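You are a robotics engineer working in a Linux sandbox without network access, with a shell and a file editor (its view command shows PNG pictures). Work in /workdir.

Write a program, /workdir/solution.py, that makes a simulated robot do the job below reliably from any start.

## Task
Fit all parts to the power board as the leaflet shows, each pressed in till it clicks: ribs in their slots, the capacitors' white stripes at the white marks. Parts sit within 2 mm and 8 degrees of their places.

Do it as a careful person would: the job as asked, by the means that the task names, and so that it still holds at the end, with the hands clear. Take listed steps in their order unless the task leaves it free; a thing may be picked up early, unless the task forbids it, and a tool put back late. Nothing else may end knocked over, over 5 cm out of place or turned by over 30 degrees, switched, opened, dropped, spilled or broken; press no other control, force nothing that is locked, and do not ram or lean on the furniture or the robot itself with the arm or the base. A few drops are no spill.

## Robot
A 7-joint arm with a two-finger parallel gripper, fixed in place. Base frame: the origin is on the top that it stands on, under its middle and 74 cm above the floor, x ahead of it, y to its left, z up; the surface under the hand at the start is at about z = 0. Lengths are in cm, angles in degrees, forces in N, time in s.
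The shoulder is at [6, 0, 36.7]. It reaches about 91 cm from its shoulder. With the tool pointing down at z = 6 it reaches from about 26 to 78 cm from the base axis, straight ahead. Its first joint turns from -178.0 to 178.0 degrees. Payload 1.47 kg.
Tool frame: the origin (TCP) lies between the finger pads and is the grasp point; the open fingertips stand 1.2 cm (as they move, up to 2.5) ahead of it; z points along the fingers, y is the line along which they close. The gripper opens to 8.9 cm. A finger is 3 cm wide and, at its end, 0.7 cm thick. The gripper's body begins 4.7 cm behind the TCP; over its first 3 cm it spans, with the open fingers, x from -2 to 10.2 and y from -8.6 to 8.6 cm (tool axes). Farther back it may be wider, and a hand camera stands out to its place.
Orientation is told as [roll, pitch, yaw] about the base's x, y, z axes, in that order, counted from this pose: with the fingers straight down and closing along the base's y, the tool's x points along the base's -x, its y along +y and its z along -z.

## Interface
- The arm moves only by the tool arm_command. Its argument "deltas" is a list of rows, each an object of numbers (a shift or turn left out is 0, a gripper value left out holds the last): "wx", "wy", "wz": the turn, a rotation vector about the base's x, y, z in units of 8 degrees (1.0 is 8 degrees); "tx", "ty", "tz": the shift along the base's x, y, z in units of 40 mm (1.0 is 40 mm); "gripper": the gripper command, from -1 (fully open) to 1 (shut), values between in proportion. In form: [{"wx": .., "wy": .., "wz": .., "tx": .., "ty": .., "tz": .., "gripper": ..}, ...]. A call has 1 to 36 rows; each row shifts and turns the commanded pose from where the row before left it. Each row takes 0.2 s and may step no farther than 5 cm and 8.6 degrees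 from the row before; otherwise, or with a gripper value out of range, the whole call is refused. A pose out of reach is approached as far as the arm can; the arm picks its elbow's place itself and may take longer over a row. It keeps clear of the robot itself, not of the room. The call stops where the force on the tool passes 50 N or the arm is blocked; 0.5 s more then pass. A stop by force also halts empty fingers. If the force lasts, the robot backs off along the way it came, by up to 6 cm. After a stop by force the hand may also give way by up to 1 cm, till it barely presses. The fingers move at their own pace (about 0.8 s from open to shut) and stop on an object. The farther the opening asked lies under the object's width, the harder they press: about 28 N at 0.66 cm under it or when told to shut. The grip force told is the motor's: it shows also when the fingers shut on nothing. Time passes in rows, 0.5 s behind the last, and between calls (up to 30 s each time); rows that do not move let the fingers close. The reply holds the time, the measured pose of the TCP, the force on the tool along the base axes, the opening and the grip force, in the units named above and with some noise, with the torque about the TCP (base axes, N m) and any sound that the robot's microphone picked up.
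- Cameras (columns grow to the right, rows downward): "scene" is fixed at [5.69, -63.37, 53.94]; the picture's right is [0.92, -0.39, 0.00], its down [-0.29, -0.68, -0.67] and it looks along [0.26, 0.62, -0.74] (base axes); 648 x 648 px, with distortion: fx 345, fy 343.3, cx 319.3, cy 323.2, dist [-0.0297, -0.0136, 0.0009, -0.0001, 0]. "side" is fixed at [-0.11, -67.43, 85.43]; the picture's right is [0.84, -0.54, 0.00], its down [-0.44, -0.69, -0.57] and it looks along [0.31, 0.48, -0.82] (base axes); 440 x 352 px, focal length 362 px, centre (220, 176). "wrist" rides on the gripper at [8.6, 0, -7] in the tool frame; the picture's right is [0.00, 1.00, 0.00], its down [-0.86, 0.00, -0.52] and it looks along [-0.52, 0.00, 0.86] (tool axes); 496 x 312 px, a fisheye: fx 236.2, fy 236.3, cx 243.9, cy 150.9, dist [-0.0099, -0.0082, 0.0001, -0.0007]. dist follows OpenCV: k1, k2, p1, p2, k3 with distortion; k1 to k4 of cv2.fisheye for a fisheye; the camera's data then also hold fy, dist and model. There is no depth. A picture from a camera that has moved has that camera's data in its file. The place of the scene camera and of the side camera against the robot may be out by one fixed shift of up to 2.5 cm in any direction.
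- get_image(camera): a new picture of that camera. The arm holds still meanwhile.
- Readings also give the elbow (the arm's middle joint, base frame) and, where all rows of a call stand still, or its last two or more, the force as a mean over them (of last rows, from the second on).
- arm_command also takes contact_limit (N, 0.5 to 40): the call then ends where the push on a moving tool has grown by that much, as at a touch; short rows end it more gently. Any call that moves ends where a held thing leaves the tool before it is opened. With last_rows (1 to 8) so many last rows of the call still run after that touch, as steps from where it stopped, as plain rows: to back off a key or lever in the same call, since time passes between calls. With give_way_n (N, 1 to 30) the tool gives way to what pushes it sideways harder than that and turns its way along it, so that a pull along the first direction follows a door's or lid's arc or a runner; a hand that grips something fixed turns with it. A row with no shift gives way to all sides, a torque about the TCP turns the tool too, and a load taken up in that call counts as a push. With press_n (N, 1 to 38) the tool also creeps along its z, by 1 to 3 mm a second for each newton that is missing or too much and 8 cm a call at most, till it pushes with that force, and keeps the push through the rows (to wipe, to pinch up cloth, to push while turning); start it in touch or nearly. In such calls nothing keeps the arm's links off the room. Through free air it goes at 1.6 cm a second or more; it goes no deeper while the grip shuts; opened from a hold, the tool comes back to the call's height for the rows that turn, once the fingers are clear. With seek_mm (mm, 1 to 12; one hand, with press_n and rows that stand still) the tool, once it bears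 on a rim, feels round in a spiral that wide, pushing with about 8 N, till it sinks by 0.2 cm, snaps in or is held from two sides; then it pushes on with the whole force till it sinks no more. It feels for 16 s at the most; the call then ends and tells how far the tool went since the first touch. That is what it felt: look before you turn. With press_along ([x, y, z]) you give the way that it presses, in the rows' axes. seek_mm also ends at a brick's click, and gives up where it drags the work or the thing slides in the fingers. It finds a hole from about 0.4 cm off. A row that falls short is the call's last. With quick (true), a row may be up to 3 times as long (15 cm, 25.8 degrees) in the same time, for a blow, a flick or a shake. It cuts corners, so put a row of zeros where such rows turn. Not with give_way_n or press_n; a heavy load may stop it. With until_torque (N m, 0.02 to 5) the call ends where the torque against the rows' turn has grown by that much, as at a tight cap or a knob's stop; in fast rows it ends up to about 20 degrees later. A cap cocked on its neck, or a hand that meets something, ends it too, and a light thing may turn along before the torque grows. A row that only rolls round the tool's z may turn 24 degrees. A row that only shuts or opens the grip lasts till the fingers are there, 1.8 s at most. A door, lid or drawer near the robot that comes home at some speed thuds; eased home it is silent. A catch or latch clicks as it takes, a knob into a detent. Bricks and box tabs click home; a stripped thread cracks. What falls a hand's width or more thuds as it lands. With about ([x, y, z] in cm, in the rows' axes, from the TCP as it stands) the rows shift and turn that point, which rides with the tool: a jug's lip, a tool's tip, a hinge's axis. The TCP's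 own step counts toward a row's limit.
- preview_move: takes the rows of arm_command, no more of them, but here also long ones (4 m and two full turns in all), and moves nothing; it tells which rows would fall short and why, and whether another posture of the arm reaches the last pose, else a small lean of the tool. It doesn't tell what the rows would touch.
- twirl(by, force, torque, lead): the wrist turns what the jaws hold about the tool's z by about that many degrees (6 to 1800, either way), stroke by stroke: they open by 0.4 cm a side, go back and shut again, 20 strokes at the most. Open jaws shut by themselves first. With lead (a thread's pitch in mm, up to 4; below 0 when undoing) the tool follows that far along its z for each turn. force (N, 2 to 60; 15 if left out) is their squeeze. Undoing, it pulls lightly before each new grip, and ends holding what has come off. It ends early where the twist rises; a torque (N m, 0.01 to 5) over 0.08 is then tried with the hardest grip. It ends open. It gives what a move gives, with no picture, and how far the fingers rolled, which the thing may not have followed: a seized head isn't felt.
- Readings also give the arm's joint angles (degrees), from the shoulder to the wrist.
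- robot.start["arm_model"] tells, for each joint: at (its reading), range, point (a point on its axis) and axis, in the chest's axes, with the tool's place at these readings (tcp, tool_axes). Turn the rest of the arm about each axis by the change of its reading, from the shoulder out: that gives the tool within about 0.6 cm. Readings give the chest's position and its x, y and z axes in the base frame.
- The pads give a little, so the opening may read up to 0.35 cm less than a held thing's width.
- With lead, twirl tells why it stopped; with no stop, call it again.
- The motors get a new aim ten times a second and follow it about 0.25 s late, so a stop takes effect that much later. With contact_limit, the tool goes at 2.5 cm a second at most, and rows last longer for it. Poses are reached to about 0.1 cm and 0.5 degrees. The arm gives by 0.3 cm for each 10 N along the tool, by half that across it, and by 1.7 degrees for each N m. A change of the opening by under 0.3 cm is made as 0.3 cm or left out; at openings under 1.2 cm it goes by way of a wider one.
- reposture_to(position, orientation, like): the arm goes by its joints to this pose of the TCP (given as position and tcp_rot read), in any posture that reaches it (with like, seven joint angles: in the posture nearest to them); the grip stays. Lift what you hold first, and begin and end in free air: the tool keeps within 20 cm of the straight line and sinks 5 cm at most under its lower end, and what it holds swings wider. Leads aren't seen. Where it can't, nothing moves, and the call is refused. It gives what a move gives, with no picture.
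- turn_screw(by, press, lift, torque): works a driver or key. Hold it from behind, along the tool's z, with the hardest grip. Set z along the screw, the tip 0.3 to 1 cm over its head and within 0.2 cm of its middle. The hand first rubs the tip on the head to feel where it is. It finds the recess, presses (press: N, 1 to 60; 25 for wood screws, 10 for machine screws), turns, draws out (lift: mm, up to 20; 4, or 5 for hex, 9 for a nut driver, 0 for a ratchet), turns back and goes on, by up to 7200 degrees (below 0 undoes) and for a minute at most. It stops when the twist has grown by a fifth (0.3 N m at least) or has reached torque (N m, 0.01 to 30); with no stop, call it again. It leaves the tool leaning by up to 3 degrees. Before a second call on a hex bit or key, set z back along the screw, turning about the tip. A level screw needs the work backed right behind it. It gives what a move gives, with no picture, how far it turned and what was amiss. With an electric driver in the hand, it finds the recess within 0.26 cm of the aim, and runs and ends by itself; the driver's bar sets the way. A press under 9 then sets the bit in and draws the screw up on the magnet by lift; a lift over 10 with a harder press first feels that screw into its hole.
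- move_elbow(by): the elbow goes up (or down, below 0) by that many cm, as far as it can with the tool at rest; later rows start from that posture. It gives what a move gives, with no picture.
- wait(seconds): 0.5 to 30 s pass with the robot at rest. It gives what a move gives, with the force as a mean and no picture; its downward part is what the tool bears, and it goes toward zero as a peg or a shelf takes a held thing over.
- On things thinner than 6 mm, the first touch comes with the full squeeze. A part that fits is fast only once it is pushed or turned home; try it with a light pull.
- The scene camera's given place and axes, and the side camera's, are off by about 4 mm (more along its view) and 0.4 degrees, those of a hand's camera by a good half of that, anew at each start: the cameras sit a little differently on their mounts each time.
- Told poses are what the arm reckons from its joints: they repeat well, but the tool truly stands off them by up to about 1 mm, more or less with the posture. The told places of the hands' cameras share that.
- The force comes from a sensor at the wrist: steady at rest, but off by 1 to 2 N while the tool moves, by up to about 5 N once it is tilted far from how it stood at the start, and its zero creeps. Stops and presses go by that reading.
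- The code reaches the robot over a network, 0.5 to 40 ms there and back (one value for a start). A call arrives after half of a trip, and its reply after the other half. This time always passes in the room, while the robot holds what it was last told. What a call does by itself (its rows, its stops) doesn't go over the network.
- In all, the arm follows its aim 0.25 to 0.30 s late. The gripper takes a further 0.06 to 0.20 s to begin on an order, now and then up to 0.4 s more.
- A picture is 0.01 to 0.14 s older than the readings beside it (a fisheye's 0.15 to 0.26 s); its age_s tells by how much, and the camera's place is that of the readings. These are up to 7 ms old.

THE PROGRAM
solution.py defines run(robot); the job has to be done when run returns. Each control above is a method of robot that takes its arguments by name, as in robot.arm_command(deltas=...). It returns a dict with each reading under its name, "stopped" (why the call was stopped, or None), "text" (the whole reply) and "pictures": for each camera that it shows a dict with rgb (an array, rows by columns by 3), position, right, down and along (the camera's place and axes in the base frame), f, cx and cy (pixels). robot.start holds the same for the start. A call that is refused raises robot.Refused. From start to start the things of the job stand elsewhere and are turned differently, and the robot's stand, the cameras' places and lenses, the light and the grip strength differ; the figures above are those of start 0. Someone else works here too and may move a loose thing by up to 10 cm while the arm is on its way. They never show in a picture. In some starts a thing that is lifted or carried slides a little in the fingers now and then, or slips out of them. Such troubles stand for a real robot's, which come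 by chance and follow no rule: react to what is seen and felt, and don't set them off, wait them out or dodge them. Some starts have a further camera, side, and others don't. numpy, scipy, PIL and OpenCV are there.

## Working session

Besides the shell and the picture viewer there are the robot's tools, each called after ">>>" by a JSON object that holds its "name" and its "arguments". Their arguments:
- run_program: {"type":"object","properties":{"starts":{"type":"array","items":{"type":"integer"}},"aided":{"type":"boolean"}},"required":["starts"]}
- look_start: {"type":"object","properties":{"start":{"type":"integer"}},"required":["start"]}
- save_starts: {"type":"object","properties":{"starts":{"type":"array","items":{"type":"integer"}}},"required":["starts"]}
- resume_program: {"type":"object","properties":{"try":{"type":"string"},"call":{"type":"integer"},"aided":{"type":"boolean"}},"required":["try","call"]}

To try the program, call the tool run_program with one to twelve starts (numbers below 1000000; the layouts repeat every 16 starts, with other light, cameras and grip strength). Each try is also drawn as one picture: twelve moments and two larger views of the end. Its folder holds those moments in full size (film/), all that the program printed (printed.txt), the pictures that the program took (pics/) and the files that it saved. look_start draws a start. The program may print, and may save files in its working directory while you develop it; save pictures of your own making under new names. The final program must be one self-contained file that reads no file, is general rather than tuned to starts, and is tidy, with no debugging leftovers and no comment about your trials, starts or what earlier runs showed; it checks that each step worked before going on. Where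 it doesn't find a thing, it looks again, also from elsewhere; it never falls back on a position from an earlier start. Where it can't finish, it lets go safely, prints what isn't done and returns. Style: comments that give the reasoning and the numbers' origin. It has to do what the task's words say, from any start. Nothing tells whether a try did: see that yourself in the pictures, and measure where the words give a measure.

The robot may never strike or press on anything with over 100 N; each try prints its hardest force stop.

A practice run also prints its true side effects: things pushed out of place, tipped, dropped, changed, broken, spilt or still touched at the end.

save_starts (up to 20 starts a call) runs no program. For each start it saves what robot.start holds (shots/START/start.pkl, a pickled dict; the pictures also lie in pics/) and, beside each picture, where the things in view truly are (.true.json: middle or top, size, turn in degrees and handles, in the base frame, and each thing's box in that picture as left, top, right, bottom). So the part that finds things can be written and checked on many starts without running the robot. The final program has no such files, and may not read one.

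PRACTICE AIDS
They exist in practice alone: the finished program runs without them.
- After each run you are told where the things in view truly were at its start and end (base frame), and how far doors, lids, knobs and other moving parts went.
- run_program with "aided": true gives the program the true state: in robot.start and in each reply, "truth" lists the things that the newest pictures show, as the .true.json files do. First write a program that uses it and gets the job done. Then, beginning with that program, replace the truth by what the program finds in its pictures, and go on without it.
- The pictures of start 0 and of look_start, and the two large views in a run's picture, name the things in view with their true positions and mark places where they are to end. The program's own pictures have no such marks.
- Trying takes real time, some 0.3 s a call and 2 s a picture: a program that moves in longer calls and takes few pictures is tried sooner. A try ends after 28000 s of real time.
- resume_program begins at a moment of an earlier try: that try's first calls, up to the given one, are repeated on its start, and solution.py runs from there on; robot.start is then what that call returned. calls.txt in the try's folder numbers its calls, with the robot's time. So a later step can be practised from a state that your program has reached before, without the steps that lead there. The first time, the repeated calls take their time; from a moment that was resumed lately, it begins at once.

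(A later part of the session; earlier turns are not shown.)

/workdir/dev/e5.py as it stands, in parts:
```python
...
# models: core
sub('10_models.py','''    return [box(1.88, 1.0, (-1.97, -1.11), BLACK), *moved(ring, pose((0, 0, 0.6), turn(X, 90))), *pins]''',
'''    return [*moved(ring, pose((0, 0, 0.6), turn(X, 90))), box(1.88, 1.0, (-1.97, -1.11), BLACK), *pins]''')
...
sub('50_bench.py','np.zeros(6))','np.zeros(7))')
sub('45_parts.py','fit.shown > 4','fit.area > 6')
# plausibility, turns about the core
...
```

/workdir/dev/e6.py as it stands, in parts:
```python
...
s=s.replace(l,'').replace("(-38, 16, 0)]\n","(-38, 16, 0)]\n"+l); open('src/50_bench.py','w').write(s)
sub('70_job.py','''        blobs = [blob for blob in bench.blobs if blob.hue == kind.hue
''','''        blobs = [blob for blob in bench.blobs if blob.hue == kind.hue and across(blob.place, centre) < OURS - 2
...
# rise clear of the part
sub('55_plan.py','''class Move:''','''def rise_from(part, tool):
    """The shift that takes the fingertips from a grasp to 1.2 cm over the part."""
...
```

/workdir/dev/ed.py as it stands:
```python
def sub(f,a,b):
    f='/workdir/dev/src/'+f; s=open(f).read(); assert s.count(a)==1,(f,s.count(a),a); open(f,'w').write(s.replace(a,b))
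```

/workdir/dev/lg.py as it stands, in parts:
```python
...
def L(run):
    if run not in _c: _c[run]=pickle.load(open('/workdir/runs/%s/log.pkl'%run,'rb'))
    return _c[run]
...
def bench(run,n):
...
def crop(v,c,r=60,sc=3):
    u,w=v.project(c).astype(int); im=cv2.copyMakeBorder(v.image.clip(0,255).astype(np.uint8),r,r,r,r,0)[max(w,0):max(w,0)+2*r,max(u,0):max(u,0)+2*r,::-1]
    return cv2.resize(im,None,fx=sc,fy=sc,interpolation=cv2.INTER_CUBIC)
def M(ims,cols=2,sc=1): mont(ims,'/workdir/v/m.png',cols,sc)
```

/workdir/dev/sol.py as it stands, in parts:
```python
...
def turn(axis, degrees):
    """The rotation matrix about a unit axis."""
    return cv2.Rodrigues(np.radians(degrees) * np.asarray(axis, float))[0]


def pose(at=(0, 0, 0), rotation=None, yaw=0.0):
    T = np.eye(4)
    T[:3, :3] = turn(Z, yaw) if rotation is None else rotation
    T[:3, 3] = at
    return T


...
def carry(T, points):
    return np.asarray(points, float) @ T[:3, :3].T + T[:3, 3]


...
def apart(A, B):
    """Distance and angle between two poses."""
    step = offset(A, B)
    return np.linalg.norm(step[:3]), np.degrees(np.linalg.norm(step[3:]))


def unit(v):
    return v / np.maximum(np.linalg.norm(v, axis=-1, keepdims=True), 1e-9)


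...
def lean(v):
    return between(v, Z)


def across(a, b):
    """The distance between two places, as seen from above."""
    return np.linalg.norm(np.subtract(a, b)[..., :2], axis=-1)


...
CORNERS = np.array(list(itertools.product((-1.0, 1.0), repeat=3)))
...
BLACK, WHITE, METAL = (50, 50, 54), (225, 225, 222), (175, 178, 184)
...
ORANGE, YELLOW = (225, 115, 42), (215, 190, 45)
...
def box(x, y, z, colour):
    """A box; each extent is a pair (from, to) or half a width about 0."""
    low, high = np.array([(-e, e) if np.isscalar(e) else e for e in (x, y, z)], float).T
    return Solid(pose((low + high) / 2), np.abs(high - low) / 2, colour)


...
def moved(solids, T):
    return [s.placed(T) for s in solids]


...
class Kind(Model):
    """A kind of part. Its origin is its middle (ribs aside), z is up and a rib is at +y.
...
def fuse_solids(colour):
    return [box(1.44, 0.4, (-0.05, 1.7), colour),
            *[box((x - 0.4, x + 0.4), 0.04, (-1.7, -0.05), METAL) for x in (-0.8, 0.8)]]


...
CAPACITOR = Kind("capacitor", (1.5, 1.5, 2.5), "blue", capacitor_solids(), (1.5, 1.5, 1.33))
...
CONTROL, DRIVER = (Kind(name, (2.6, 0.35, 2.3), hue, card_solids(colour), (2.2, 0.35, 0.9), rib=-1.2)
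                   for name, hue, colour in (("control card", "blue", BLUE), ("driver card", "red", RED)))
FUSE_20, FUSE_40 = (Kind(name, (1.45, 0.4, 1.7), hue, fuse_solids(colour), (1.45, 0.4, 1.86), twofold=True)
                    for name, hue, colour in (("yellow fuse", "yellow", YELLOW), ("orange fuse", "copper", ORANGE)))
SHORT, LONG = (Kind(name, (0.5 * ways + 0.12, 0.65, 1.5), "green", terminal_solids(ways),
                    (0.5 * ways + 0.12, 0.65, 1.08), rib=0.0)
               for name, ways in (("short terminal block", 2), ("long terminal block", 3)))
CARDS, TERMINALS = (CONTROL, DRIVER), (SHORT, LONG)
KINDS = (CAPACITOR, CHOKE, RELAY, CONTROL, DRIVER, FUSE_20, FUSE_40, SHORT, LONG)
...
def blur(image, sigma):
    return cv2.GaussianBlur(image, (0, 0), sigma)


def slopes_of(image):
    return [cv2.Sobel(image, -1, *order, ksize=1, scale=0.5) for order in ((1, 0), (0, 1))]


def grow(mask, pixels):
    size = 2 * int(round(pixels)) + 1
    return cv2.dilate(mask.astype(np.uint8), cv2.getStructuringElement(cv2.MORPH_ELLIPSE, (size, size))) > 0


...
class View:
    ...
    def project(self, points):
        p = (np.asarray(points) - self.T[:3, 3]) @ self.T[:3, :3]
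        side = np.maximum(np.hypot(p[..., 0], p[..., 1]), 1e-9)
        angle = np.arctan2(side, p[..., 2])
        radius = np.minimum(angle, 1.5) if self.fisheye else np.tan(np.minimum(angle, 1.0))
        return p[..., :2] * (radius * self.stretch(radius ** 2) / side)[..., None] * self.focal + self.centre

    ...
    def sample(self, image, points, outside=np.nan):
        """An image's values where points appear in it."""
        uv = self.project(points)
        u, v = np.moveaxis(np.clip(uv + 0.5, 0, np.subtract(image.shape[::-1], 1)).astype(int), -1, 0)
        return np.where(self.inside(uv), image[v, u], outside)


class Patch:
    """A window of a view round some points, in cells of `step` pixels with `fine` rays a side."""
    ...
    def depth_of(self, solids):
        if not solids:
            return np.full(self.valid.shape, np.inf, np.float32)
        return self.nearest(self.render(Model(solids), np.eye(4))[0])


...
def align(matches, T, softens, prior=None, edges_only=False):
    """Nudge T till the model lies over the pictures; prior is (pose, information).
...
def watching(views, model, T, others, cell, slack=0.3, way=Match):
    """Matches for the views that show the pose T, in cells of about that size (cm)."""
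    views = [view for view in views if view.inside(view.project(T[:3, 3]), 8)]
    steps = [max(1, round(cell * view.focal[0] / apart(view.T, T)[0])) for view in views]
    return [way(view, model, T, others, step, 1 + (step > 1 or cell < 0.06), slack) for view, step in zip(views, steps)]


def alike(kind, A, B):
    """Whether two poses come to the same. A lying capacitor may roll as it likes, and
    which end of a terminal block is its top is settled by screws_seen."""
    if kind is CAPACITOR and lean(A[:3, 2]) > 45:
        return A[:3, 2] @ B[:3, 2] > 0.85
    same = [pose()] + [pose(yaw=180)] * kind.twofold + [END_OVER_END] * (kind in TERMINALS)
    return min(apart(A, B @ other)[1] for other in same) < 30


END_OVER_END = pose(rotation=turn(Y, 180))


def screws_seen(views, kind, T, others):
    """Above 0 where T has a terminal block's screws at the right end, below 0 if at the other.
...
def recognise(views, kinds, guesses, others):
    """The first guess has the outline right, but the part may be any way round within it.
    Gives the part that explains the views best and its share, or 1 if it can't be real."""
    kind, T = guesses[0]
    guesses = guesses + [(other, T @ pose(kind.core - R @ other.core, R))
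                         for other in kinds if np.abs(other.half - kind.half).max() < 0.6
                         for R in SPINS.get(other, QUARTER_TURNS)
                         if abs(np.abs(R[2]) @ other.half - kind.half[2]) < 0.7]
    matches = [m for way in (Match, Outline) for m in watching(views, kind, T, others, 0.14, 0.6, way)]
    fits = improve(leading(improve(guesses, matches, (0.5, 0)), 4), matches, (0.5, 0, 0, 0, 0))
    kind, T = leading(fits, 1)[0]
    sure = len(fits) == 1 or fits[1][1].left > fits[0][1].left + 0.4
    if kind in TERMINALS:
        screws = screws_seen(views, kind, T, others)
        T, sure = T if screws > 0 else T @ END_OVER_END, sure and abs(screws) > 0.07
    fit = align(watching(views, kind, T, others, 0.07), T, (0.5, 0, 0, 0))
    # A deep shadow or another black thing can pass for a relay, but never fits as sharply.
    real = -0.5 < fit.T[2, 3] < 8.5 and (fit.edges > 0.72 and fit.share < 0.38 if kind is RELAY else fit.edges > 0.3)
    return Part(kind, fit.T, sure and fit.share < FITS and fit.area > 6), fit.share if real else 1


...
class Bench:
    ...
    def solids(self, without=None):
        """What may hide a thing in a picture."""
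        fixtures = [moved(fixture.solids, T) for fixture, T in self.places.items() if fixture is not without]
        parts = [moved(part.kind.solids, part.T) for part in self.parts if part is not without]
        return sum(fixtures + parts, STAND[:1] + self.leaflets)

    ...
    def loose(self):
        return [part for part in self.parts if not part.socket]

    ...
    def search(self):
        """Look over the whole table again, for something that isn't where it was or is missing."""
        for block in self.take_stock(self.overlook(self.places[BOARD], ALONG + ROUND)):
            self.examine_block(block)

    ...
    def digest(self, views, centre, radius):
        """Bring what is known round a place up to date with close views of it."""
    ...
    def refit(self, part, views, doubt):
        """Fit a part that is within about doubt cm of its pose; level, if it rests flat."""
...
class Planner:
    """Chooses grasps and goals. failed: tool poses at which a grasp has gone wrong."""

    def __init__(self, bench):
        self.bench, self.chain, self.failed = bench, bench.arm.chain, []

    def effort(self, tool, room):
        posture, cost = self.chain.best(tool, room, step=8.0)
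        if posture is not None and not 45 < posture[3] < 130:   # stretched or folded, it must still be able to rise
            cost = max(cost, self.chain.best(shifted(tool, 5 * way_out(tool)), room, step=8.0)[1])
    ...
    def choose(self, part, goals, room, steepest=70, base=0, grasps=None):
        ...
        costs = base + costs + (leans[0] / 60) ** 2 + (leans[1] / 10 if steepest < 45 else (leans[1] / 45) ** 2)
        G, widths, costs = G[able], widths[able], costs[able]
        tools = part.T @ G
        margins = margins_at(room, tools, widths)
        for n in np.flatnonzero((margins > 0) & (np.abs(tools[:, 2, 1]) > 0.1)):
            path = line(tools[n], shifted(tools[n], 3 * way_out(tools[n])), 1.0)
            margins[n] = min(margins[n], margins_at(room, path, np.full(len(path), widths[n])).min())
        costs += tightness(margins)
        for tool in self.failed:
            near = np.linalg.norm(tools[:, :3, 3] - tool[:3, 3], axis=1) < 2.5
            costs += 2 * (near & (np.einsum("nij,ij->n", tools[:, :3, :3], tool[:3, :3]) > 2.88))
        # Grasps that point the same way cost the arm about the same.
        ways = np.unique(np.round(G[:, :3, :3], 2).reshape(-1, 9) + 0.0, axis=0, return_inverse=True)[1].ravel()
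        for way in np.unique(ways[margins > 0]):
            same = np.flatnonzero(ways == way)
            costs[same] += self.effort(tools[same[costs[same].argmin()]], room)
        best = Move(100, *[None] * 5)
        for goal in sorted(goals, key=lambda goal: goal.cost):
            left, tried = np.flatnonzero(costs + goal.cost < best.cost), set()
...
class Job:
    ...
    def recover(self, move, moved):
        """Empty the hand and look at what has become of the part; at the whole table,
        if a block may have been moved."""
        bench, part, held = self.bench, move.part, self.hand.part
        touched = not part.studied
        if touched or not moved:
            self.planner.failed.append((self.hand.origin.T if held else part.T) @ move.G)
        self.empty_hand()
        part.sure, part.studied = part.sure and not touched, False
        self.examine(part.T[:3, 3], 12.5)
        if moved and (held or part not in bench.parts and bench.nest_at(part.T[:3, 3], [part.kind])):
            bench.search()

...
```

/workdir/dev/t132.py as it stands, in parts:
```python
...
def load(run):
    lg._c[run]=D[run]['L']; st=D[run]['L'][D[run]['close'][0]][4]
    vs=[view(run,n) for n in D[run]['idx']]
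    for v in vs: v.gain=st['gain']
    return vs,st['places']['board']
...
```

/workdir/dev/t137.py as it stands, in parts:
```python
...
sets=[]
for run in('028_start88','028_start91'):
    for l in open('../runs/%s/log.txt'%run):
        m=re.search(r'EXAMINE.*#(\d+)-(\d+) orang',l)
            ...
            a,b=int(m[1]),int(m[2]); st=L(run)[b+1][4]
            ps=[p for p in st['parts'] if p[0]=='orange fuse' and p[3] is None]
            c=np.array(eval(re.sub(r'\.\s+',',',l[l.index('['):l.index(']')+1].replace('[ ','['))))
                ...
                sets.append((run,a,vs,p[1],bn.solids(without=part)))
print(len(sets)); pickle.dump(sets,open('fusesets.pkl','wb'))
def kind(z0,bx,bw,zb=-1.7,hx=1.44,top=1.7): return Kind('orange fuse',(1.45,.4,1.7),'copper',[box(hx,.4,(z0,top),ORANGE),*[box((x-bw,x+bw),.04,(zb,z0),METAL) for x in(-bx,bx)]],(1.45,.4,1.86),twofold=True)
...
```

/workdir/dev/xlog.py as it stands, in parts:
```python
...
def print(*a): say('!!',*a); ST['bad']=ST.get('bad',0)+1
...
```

```bash
cd /workdir/dev; cat > t138.py <<'E'
from lg import *
sets=pickle.load(open('fusesets.pkl','rb'))
def kind(z0=-.45,bx=.8,bw=.4,zb=-1.7,hx=1.44,top=1.7,col=METAL): return Kind('orange fuse',(1.45,.4,1.7),'copper',[box(hx,.4,(z0,top),ORANGE),*[box((x-bw,x+bw),.04,(zb,z0),col) for x in(-bx,bx)]],(1.45,.4,1.86),twofold=True)
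k=kind(); FL=pose(2*k.core,turn(Y,180))
both=Kind('x',k.half,k.hue,k.solids+moved(k.solids,FL),(0,0,0))
def edge_energy(views,k,T,others):
    out=np.zeros(2); cnt=np.zeros(2)
    rim=np.array([(s*x,0,z) for s in(-1,1) for x,z in[(.4,-.9),(.4,-1.2),(.4,-1.5),(.6,-1.7),(.8,-1.7),(1,-1.7),(1.2,-1.5),(1.2,-1.2),(1.2,-.9)]])
    for v in views:
        g=np.log(blur(v.image,.7)+20); e=cv2.dilate(np.sqrt(sum(s**2 for s in slopes_of(g)).mean(-1)),np.ones((3,3),np.uint8))
        clear=~grow(np.isfinite(Patch(v).depth_of(others+v.hand+moved(k.solids[:1],T))),4)
        for i,S in enumerate((T,T@FL)):
            P=carry(S,rim); ok=v.sample(clear,P,False); out[i]+=v.sample(e,P,0)[ok].sum(); cnt[i]+=ok.sum()
    return out/(cnt+1e-9)
ims=[]; good=[]
for run,a,vs,T,oth in sets:
    if abs(T[2,2])>.7: continue
    T=align(watching(vs,k,T@pose((0,0,.2)),oth,.07,.8),T@pose((0,0,.2)),(1,1,.5,0,0,0)).T
    ms=watching(vs,both,T,oth,.07)
    for m in ms: m.model=k
    fs=[align(ms,S,(.5,0,0,0)) for S in(T,T@FL)]
    e=edge_energy(vs,k,T,oth)
    print(run[-2:],a,'left %.2f/%.2f'%(fs[0].left,fs[1].left),'energy',e.round(3))
    f=min(fs,key=lambda f:f.left); good.append((vs,f.T,oth))
    v=max(vs,key=lambda v:abs(unit(v.T[:3,3]-T[:3,3])@T[:3,1])); c=carry(T,k.core); im=np.ascontiguousarray(crop(v,c,45,3)); u0=v.project(c).astype(int)-45
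    for s in moved(k.solids,f.T):
        for u in (v.project(carry(s.T,CORNERS*s.half))-u0+.5)*3: cv2.circle(im,tuple(map(int,u)),2,(255,255,0),-1)
    cv2.putText(im,'%s %d'%(run[-2:],a),(5,15),0,.5,(0,255,255)); ims.append(im)
M(ims,6)
for kw in({},dict(bx=.75),dict(bx=.85),dict(bw=.35),dict(bw=.45),dict(hx=1.4),dict(hx=1.48),dict(top=1.65),dict(z0=-.4),dict(z0=-.5)):
    kk=kind(**kw); print(kw,'%.2f'%sum(align(watching(vs,kk,T,oth,.07),T,(0,0,0)).left for vs,T,oth in good))
E
python3 t138.py
```

```text
88 173 left 2.45/3.44 energy [0.103 0.018]
88 178 left 3.04/4.30 energy [0.149 0.02 ]
88 182 left 2.69/3.98 energy [0.145 0.02 ]
88 186 left 4.12/2.89 energy [0.021 0.136]
88 196 left 3.31/2.29 energy [0.019 0.125]
88 206 left 2.55/1.95 energy [0.017 0.13 ]
88 210 left 6.90/3.58 energy [0.024 0.236]
91 166 left 5.44/8.02 energy [0.308 0.025]
91 173 left 8.29/5.96 energy [0.022 0.309]
91 178 left 3.78/7.24 energy [0.207 0.021]
91 183 left 3.61/6.48 energy [0.201 0.024]
91 192 left 2.91/5.88 energy [0.234 0.019]
91 197 left 7.07/4.03 energy [0.022 0.257]
91 202 left 2.51/5.66 energy [0.202 0.02 ]
91 207 left 3.55/6.45 energy [0.193 0.022]
91 212 left 3.46/6.38 energy [0.195 0.021]
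{} 51.28
{'bx': 0.75} 54.17
{'bx': 0.85} 54.98
{'bw': 0.35} 52.70
{'bw': 0.45} 54.73
{'hx': 1.4} 54.52
{'hx': 1.48} 52.71
{'top': 1.65} 52.77
{'z0': -0.4} 53.33
{'z0': -0.5} 51.64
```

View /workdir/v/m.png

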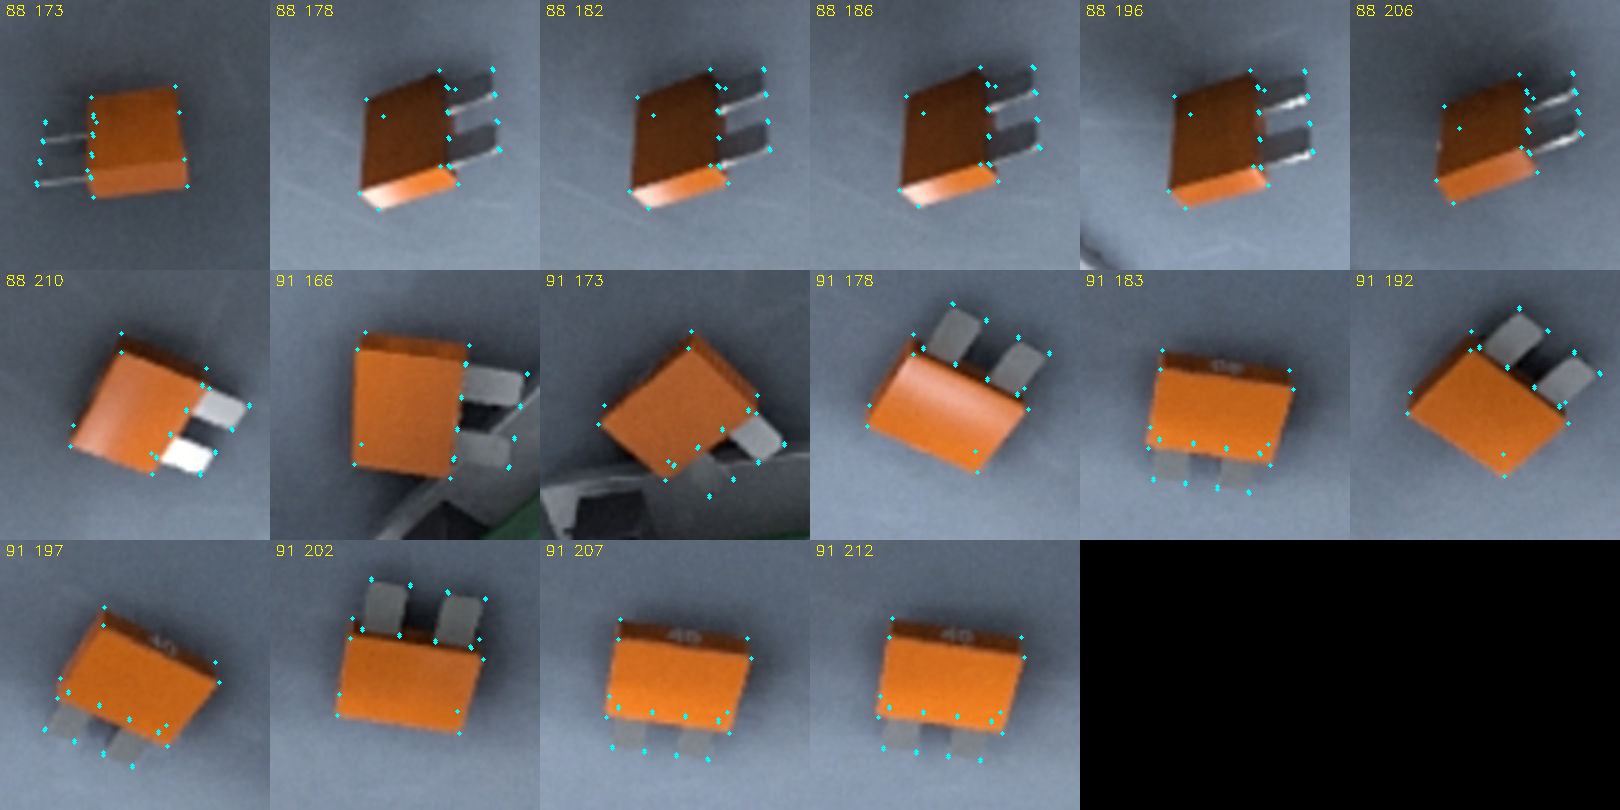

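```bash
cd /workdir; awk '$1>=1540 && $1<=2010' runs/028_start91/log.txt | cut -c1-150 | grep -v -E "socket d|bear"; for s in 89 90 91 92 93 94 96 98 99; do echo "== $s"; grep -E "!!|heard|SLIDE" runs/028_start$s/log.txt | grep -v -E "snap|All parts" | cut -c1-90; done
```

```text
1542   took w 0.82 grip 28
1555   hold #171 sh 0.76 e 0.63 tip 28 gain 0.77 d [ 0.01  0.82 27.38]  SLID
1557   hold #172 sh 0.48 e 0.67 tip 3 gain 1.00 d [ 0.07  0.05 -0.  ]  SLID
1563   touch f [ 3.  1. -0.] off [0.17 0.03 0.39] 
1565   press f [-1.  1. 12.] off [ 0.15 -0.02  0.21] 
1583   let go at [ 50.04 -28.17   3.9 ] f [-0.  0. -0.]
1594     heard: snap
1596   press_home orange fuse True
1596 SOCKET 12 orange fuse real 1703
1606 EXAMINE [ 31. -25.   1.] #173-175 orang  []
1606 !! orange fuse: the fingers can't get at it
1606 TAKE orange fuse at [ 31. -23.   0.] cost 14.9 w 2.9 mg 0.25 lean 6->0 table[52. -6.] lying
1617   hover #176 moved [0.06 0.06 0.  ] 
1621   took w 2.90 grip 27
1634   hold #177 sh 0.28 e 0.74 tip 10 gain 0.87 d [-0.  0. -0.]  
1637   touch f [-0.  0.  0.] off [ 0.02 -0.    0.  ] 
1637   let go at [51.52 -6.    0.4 ] f [-0.  0.  0.]
1650 EXAMINE [52. -6.  0.] #178-180 orang  []
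1650 TAKE orange fuse at [51. -8.  0.] cost 10.8 w 2.9 mg 0.40 lean 0->0 table[52. -6.] lying
1662   hover #181 moved [0.03 0.   0.  ] 
1665   took w 2.87 grip 27
1678   hold #182 sh 0.37 e 0.61 tip 0 gain 0.99 d [-0.04 -0.03 -0.  ]  
1682   touch f [-0. -0.  0.] off [ 0.07 -0.05  0.03] 
1682   let go at [51.57 -6.05  0.43] f [ 0.  0. -0.]
1696 EXAMINE [52. -6.  0.] #183-185 orang  []
1696 TAKE orange fuse at [52. -6.  0.] cost 10.0 w 2.9 mg 0.25 lean 60->30 table[52. -6.] up
1714   hover #186 moved [ 0.   -0.02  0.  ] 
1718   took w 2.87 grip 27
1728   hold #187 sh 0.28 e 0.77 tip 1 gain 0.99 d [0. 0. 0.]  
1732   touch f [-0.  0.  1.] off [ 0.03 -0.01 -0.08] 
1732   let go at [51.53 -6.01  1.62] f [-0. -0.  1.]
1735 TAKE orange fuse at [52. -6.  2.] cost 1.4 w 0.8 mg 0.60 lean 0->0 board FINAL
1740 !! orange fuse: it isn't where it was
1753 EXAMINE [52. -6.  2.] #189-191  []
1766 EXAMINE [55. -6.  0.] #192-194 orang  []
1766 TAKE orange fuse at [53. -6.  0.] cost 10.7 w 2.9 mg 0.40 lean 0->0 table[52. -6.] lying
1775   hover #195 moved [-0.13 -0.02  0.  ] 
1779   took w 2.87 grip 27
1787   hold #196 sh 0.37 e 0.57 tip 5 gain 0.97 d [0.07 0.03 0.  ]  
1790   touch f [ 0.  0. -0.] off [ 0.06 -0.01 -0.01] 
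1790   let go at [51.56 -6.01  0.39] f [-0.  0. -0.]
1802 EXAMINE [52. -6.  0.] #197-199 orang  []
1802 TAKE orange fuse at [52. -8.  0.] cost 10.8 w 2.9 mg 0.40 lean 0->0 table[52. -6.] lying
1813   hover #200 moved [0.02 0.02 0.  ] 
1817   took w 2.87 grip 27
1830   hold #201 sh 0.42 e 0.62 tip 1 gain 0.98 d [ 0.03 -0.    0.  ]  
1833   touch f [0. 0. 0.] off [-0.01 -0.01  0.04] 
1833   let go at [51.49 -6.01  0.44] f [-0.  0.  0.]
1847 EXAMINE [52. -6.  0.] #202-204 orang  []
1847 TAKE orange fuse at [51. -8.  0.] cost 11.2 w 2.9 mg 0.60 lean 0->0 table[52. -6.] lying
1855   hover #205 moved [ 0.03 -0.06 -0.  ] 
1859   took w 2.87 grip 28
1873   hold #206 sh 0.37 e 0.58 tip 0 gain 0.99 d [-0.03 -0.01  0.  ]  
1877   touch f [0. 0. 0.] off [ 0.02 -0.02 -0.01] 
1877   let go at [51.52 -6.02  0.39] f [-0.  0. -0.]
1890 EXAMINE [52. -6.  0.] #207-209 orang  []
1890 TAKE orange fuse at [51. -6.  0.] cost 11.2 w 2.9 mg 0.60 lean 0->0 table[52. -6.] lying
1899   hover #210 moved [0.02 0.18 0.  ] 
1903   took w 2.87 grip 28
1906   hold #211 sh 0.36 e 0.50 tip 3 gain 0.99 d [0.06 0.03 0.  ]  
1910   touch f [-0. -0.  0.] off [ 0.01 -0.01 -0.05] 
1910   let go at [51.51 -6.01  0.35] f [-1.  0. -0.]
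1921 EXAMINE [52. -6.  0.] #212-214 orang  []
1921 TAKE orange fuse at [51. -6.  0.] cost 10.0 w 2.9 mg 0.25 lean 60->30 table[52. -6.] up
1930   hover #215 moved [-0.01 -0.02  0.  ] 
1934   took w 2.87 grip 26
1945   hold #216 sh 0.31 e 0.74 tip 1 gain 0.99 d [0. 0. 0.]  
1948   touch f [-0.  0.  0.] off [ 0.04 -0.02  0.  ] 
1948   let go at [51.54 -6.02  1.7 ] f [-0.  0.  0.]
1951 TAKE orange fuse at [52. -6.  2.] cost 1.4 w 0.8 mg 0.60 lean 0->0 board FINAL
1956   hover #217 moved [ 0.08 -0.13 -0.  ] 
1960   took w 0.79 grip 28
1970   hold #218 sh 0.33 e 0.74 tip 6 gain 0.93 d [-0. -0.  0.]  
1974   touch f [-0.  0.  0.] off [ 0.04 -0.03  1.5 ] 
1976   press f [-2.  2.  8.] off [0.1  0.02 0.58] 
1982     heard: snap
1983   let go at [ 45.51 -28.15   4.14] f [ 3. -0.  2.]
1986 SOCKET 13 short terminal block real 1996
1996 EXAMINE [ 44. -16.   1.] #219-221 short  []
1996 TAKE short terminal block at [ 44. -16.   1.] cost 9.5 w 2.2 mg 0.40 lean 60->30 table[52. -6.] up
== 89
 385 !! capacitor: stopped in row 8: the held thing left the tool; the commanded pose is n
1401 !! long terminal block: it isn't where it was
== 90
 724 SLIDE [56.61 24.43  4.08][-173.4   18.9   41.1] [61.24 18.92  4.08] 0
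 768 !! ring choke: the fingers can't get at it
1080 !! control card: stopped in row 7: the held thing left the tool; the commanded pose i
1101 !! No view from there: no free way
1101 !! No view from there: no free way
1405 !! orange fuse: out of reach
== 91
 508 !! capacitor: the held thing left the tool; the commanded pose is now the measured on
 559 !! capacitor: the held thing left the tool; the commanded pose is now the measured on
 597 !! capacitor: the block isn't where it was
 824 !! ring choke: stopped in row 6: the held thing left the tool; the commanded pose is 
1108 !! relay: the held thing left the tool; the commanded pose is now the measured one
1328 !! orange fuse: it isn't where it was
1498 !! orange fuse: it doesn't go down there
1507 !! Can't put it there: the held thing left the tool; the commanded pose is now the me
1606 !! orange fuse: the fingers can't get at it
1740 !! orange fuse: it isn't where it was
== 92
 627 !! No view from there: no free way
 627 !! No view from there: no free way
 982 !! yellow fuse: it isn't where it was
1103 !! orange fuse: it isn't where it was
== 93
 477 !! capacitor: the held thing left the tool; the commanded pose is now the measured on
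 778 !! ring choke: the held thing left the tool; the commanded pose is now the measured o
1684 !! long terminal block: stopped in row 17: the held thing left the tool; the commande
== 94
 418 !! capacitor: the held thing left the tool; the commanded pose is now the measured on
 652 !! capacitor: the held thing left the tool; the commanded pose is now the measured on
1312 !! orange fuse: it isn't where it was
1371 !! orange fuse: stopped in row 5: the held thing left the tool; the commanded pose is
== 96
 376 !! capacitor: the held thing left the tool; the commanded pose is now the measured on
1379 !! short terminal block: stopped in row 1: the held thing left the tool; the commande
== 98
 430 !! capacitor: the held thing left the tool; the commanded pose is now the measured on
1029 !! relay: it doesn't go home
1166 !! control card: stopped in row 8: the held thing left the tool; the commanded pose i
1388 !! No view from there: no free way
1388 !! No view from there: no free way
1388 !! No view from there: no free way
1400 !! No view from there: the arm falls short
1662 !! No view from there: no free way
== 99
 544 SLIDE [45.64 47.17  3.23][ 180.    0. -170.] [43.96 56.73  3.23] 0
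1043 !! No view from there: no free way
1043 !! No view from there: no free way
1132 !! orange fuse: it found no way there; nothing moved
1185 !! orange fuse: no free way
```

```bash
cd /workdir/dev; cp -r src src_bak16; cat > e3.py <<'E'
from ed import sub
sub('10_models.py','''    return [box(1.44, 0.4, (-0.05, 1.7), colour),
            *[box((x - 0.4, x + 0.4), 0.04, (-1.7, -0.05), METAL) for x in (-0.8, 0.8)]]''','''    return [box(1.44, 0.4, (-0.46, 1.7), colour),
            *[box((x - 0.4, x + 0.4), 0.04, (-1.7, -0.46), METAL) for x in (-0.8, 0.8)]]''')
sub('10_models.py','CARDS, TERMINALS = (CONTROL, DRIVER), (SHORT, LONG)','CARDS, FUSES, TERMINALS = (CONTROL, DRIVER), (FUSE_20, FUSE_40), (SHORT, LONG)')
sub('45_parts.py','''    """Whether two poses come to the same. A lying capacitor may roll as it likes, and
    which end of a terminal block is its top is settled by screws_seen."""
    if kind is CAPACITOR and lean(A[:3, 2]) > 45:
        return A[:3, 2] @ B[:3, 2] > 0.85
    same = [pose()] + [pose(yaw=180)] * kind.twofold + [END_OVER_END] * (kind in TERMINALS)
    return min(apart(A, B @ other)[1] for other in same) < 30


END_OVER_END = pose(rotation=turn(Y, 180))
''','''    """Whether two poses come to the same. A lying capacitor may roll as it likes. Which end
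    of a terminal block or of a lying fuse is which is settled by its screws or blades."""
    if kind is CAPACITOR and lean(A[:3, 2]) > 45:
        return A[:3, 2] @ B[:3, 2] > 0.85
    same = [B] + [end_over_end(kind, B)] * bool(kind in TERMINALS or kind in FUSES and abs(B[2, 2]) < 0.7)
    return min(apart(A, other @ pose(yaw=yaw))[1] for other in same for yaw in (0, 180)[:1 + kind.twofold]) < 30


def end_over_end(kind, T):
    return T @ pose(2 * kind.core, turn(Y, 180))


def blades_seen(views, kind, T, others):
    """How much edge the views show where T has a fuse's blades. These may be as grey as
    the table, but their rims give 0.1 to 0.3 where the table gives 0.02."""
    rims = carry(T, [(x, 0, z) for x in (-1.2, -0.4, 0.4, 1.2) for z in (-0.9, -1.2, -1.5, -1.7)])
    edges = []
    for view in views:
        steep = np.linalg.norm(slopes_of(np.log(blur(view.image, 0.7) + 20)), axis=0).mean(-1)
        taken = grow(np.isfinite(Patch(view).depth_of(others + view.hand + moved(kind.solids[:1], T))), 4)
        edges.append(view.sample(np.where(taken, np.nan, ndimage.maximum_filter(steep, 3)), rims))
    return np.nansum(edges) / (np.isfinite(edges).sum() + 1)
''')
sub('45_parts.py','''        T, sure = T if screws > 0 else T @ END_OVER_END, sure and abs(screws) > 0.07
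''','''        T, sure = T if screws > 0 else end_over_end(kind, T), sure and abs(screws) > 0.07
    if kind in FUSES and abs(T[2, 2]) < 0.7:
        blades = np.subtract(*(blades_seen(views, kind, way, others) for way in (T, end_over_end(kind, T))))
        T, sure = T if blades > -0.03 else end_over_end(kind, T), sure and abs(blades) > 0.03
''')
sub('55_plan.py','''failed: tool poses at which a grasp has gone wrong."""''','''failed: the tool poses and widths of grasps that have gone wrong."""''')
sub('55_plan.py','''        for tool in self.failed:
            near = np.linalg.norm(tools[:, :3, 3] - tool[:3, 3], axis=1) < 2.5
''','''        for tool, width in self.failed:
            near = (np.linalg.norm(tools[:, :3, 3] - tool[:3, 3], axis=1) < 2.5) & (np.abs(widths - width) < 0.35)
''')
sub('70_job.py','''self.planner.failed.append((self.hand.origin.T if held else part.T) @ move.G)''','''self.planner.failed.append(((self.hand.origin.T if held else part.T) @ move.G, move.width))''')
E
python3 e3.py; python3 build.py; grep -n "END_OVER_END\|\.failed" src/*.py; awk 'length>120' src/*.py; python3 -c "
from sol import *
print([ (k.name,k.core) for k in TERMINALS])"; cat > t139.py <<'E'
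from lg import *
import re
# whole digest on the logged fuse sets
for run in('028_start88','028_start91','028_start94','028_start92'):
    for l in open('../runs/%s/log.txt'%run):
        m=re.search(r'EXAMINE.*#(\d+)-(\d+) (orang|yello)',l)
        if m and not (run.endswith('88') and 140<=int(m[1])<=168):
            a,b=int(m[1]),int(m[2]); c=np.array(l[l.index('[')+1:l.index(']')].split(),float)
            vs=[view(run,n) for n in range(a,b+1)]; bn=bench(run,a)
            for p in bn.loose(): p.sure&=across(p.T[:3,3],c)>2.5
            bn.digest(vs[-4:],c,9)
            old=[p for p in L(run)[b+1][4]['parts'] if 'fuse' in p[0] and across(p[1][:3,3],c)<4]
            print(run[-2:],a,[(p.kind.name[:3],p.T[:3,3].round(2).tolist(),p.T[:3,2].round(1).tolist(),bool(p.sure),round(float(bn.refit(p,vs,.3).share),2)) for p in bn.loose() if across(p.T[:3,3],c)<3.5],'old',[p[1][:3,2].round(1).tolist() for p in old])
E
python3 t139.py
```

```text
src/55_plan.py:111:        self.bench, self.chain, self.failed = bench, bench.arm.chain, []
src/55_plan.py:235:        for tool, width in self.failed:
src/70_job.py:156:            self.planner.failed.append(((self.hand.origin.T if held else part.T) @ move.G, move.width))
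[('short terminal block', array([0., 0., 0.])), ('long terminal block', array([0., 0., 0.]))]
88 132 [('ora', [26.15, -34.33, 1.69], [0.0, -0.0, -1.0], True, 0.18)] old [[0.0, 0.0, -1.0]]
88 136 [('ora', [26.15, -34.34, 1.68], [-0.0, 0.0, -1.0], True, 0.16)] old [[0.0, -0.0, -1.0]]
88 173 [('ora', [46.01, 21.22, 1.45], [1.0, -0.0, 0.0], True, 0.17)] old [[1.0, -0.0, 0.0]]
88 178 [('ora', [45.99, 21.24, 1.45], [1.0, 0.0, -0.0], True, 0.23)] old [[1.0, 0.0, 0.0]]
88 182 [('ora', [45.99, 21.25, 1.44], [1.0, -0.0, -0.0], True, 0.21)] old [[1.0, 0.0, 0.0]]
88 186 [('ora', [46.01, 21.24, 1.44], [1.0, -0.0, -0.0], True, 0.21)] old [[-1.0, 0.0, 0.0]]
88 191 [('ora', [49.09, 27.05, 1.68], [-0.0, 0.0, -1.0], True, 0.19)] old [[-0.0, 0.0, -1.0]]
88 196 [('ora', [48.99, 26.92, 1.43], [0.7, -0.7, 0.0], True, 0.18)] old [[-0.7, 0.7, -0.0]]
88 201 [('ora', [49.13, 27.11, 1.69], [-0.0, 0.0, -1.0], True, 0.18)] old [[-0.0, 0.0, -1.0]]
88 206 [('ora', [49.03, 26.9, 1.44], [0.7, -0.7, 0.0], True, 0.18)] old [[-0.7, 0.7, 0.0]]
88 210 [('ora', [49.1, 25.92, 0.4], [0.6, -0.8, -0.0], True, 0.18)] old [[-0.6, 0.8, 0.0]]
91 150 [('ora', [19.83, -20.63, 2.48], [-0.0, -0.0, 1.0], True, 0.35)] old [[-0.0, -0.0, 1.0]]
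91 166 [('ora', [31.4, -24.75, 0.53], [-0.6, 0.8, -0.1], True, 0.18)] old [[-0.6, 0.8, -0.1]]
91 173 [('ora', [31.47, -24.72, 0.53], [-0.6, 0.8, -0.1], True, 0.23)] old [[0.5, -0.8, 0.1]]
91 178 [('ora', [51.49, -7.67, 0.37], [-0.0, 1.0, -0.0], True, 0.19)] old [[-0.0, 1.0, 0.0]]
91 183 [('ora', [51.51, -6.14, 0.37], [0.0, -1.0, -0.0], True, 0.18)] old [[0.0, -1.0, -0.0]]
91 192 [('ora', [53.43, -6.12, 0.42], [1.0, 0.0, -0.0], True, 0.15)] old [[1.0, 0.0, -0.0]]
91 197 [('ora', [51.55, -6.32, 0.4], [0.0, -1.0, -0.0], True, 0.19)] old [[0.0, 1.0, -0.0]]
91 202 [('ora', [51.48, -7.47, 0.35], [0.0, 1.0, -0.0], True, 0.12)] old [[-0.0, 1.0, -0.0]]
91 207 [('ora', [51.48, -6.11, 0.35], [0.0, -1.0, -0.0], True, 0.17)] old [[0.0, -1.0, -0.0]]
91 212 [('ora', [51.48, -6.29, 0.38], [0.0, -1.0, -0.0], True, 0.17)] old [[0.0, -1.0, -0.0]]
94 129 [('ora', [12.1, -24.28, 2.57], [0.0, 0.0, 1.0], True, 0.29)] old [[0.0, 0.0, 1.0]]
94 142 [('ora', [12.1, -24.22, 2.57], [0.0, 0.1, 1.0], True, 0.28)] old [[0.0, 0.1, 1.0]]
92 97 [('yel', [65.01, 27.76, 2.6], [-0.0, -0.0, 1.0], True, 0.33)] old [[-0.0, -0.0, 1.0]]
92 114 [('ora', [65.31, 23.61, 2.59], [0.0, -0.0, 1.0], True, 0.33)] old [[0.0, -0.0, 1.0]]
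```

```bash
cd /workdir/dev; cat build.py; ls; wc -l src/*.py; awk 'length>120' src/*.py | wc -l
```

```text
import glob,sys
src=''.join(open(f).read() for f in sorted(glob.glob('/workdir/dev/src/*.py')))
open('/workdir/dev/sol.py','w').write(src)
if len(sys.argv)>1:
    extra=''.join('\n\n'+open(f).read() for f in sys.argv[1:] if f!='final')
    open('/workdir/solution.py','w').write(src+extra)
a.txt
b.txt
b88_0.pkl
b88_1.pkl
b88_10.pkl
b88_11.pkl
b88_12.pkl
b88_13.pkl
b88_14.pkl
b88_15.pkl
b88_2.pkl
b88_3.pkl
b88_4.pkl
b88_5.pkl
b88_6.pkl
b88_7.pkl
b88_8.pkl
b88_9.pkl
ba.py
boards.pkl
build.py
c110.pkl
e1.py
e2.py
e3.py
e4.py
e5.py
e6.py
ed.py
fake.py
fix9.pkl
fusesets.pkl
geo.py
he15.npy
holds.pkl
lg.py
m110.pkl
mont.py
rec_010_start12.pkl
rec_012_start1.pkl
rec_012_start6.pkl
rec_012_start9.pkl
res.json
sock.pkl
sol.py
src
src_bak10
src_bak11
src_bak12
src_bak13
src_bak14
src_bak15
src_bak16
src_bak4
src_bak5
src_bak6
src_bak7
src_bak8
src_bak9
st_010_start12.pkl
st_012_start1.pkl
st_012_start6.pkl
st_012_start9.pkl
surveys.pkl
surveys28.pkl
t1.py
t10.py
t100.py
t101.py
t102.py
t102b.py
t103.py
t104.py
t105.py
t11.py
t110.py
t111.py
t112.py
t113.py
t114.py
t115.py
t116.py
t117.py
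t118.py
t119.py
t12.py
t120.py
t13.py
t130.py
t131.py
t131b.py
t132.py
t133.py
t134.py
t135.py
t136.py
t137.py
t138.py
t139.py
t14.py
t15.py
t16.py
t17.py
t18.py
t19.py
t2.py
t20.py
t21.py
t22.py
t23.py
t24.py
t25.py
t26.py
t27.py
t3.py
t30.py
t31.py
t32.py
t33.py
t34.py
t35.py
t36.py
t37.py
t38.py
t39.py
t4.py
t40.py
t41.py
t42.py
t43.py
t44.py
t45.py
t46.py
t47.py
t48.py
t49.py
t5.py
t50.py
t51.py
t52.py
t53.py
t54.py
t55.py
t56.py
t57.py
t58.py
t59.py
t6.py
t60.py
t61.py
t62.py
t63.py
t64.py
t65.py
t66.py
t7.py
t70.py
t71.py
t72.py
t73.py
t74.py
t75.py
t76.py
t77.py
t78.py
t79.py
t8.py
t80.py
t81.py
t82.py
t83.py
t84.py
t85.py
t86.py
t87.py
t88.py
t89.py
t9.py
t90.py
t91.py
t92.py
t93.py
t94.py
t95.py
t96.py
t97.py
t98.py
t99.py
t_util.py
truth.pkl
x1.py
x2.py
x3.py
x4.py
xa.py
xh.py
xlib.py
xlog.py
xp1.py
xres.py
    97 src/00_head.py
   236 src/10_models.py
   336 src/20_vision.py
   373 src/30_arm.py
    92 src/35_eye.py
   159 src/40_find.py
   190 src/45_parts.py
   284 src/50_bench.py
   253 src/55_plan.py
   245 src/60_hand.py
   217 src/70_job.py
  2482 total
0
```

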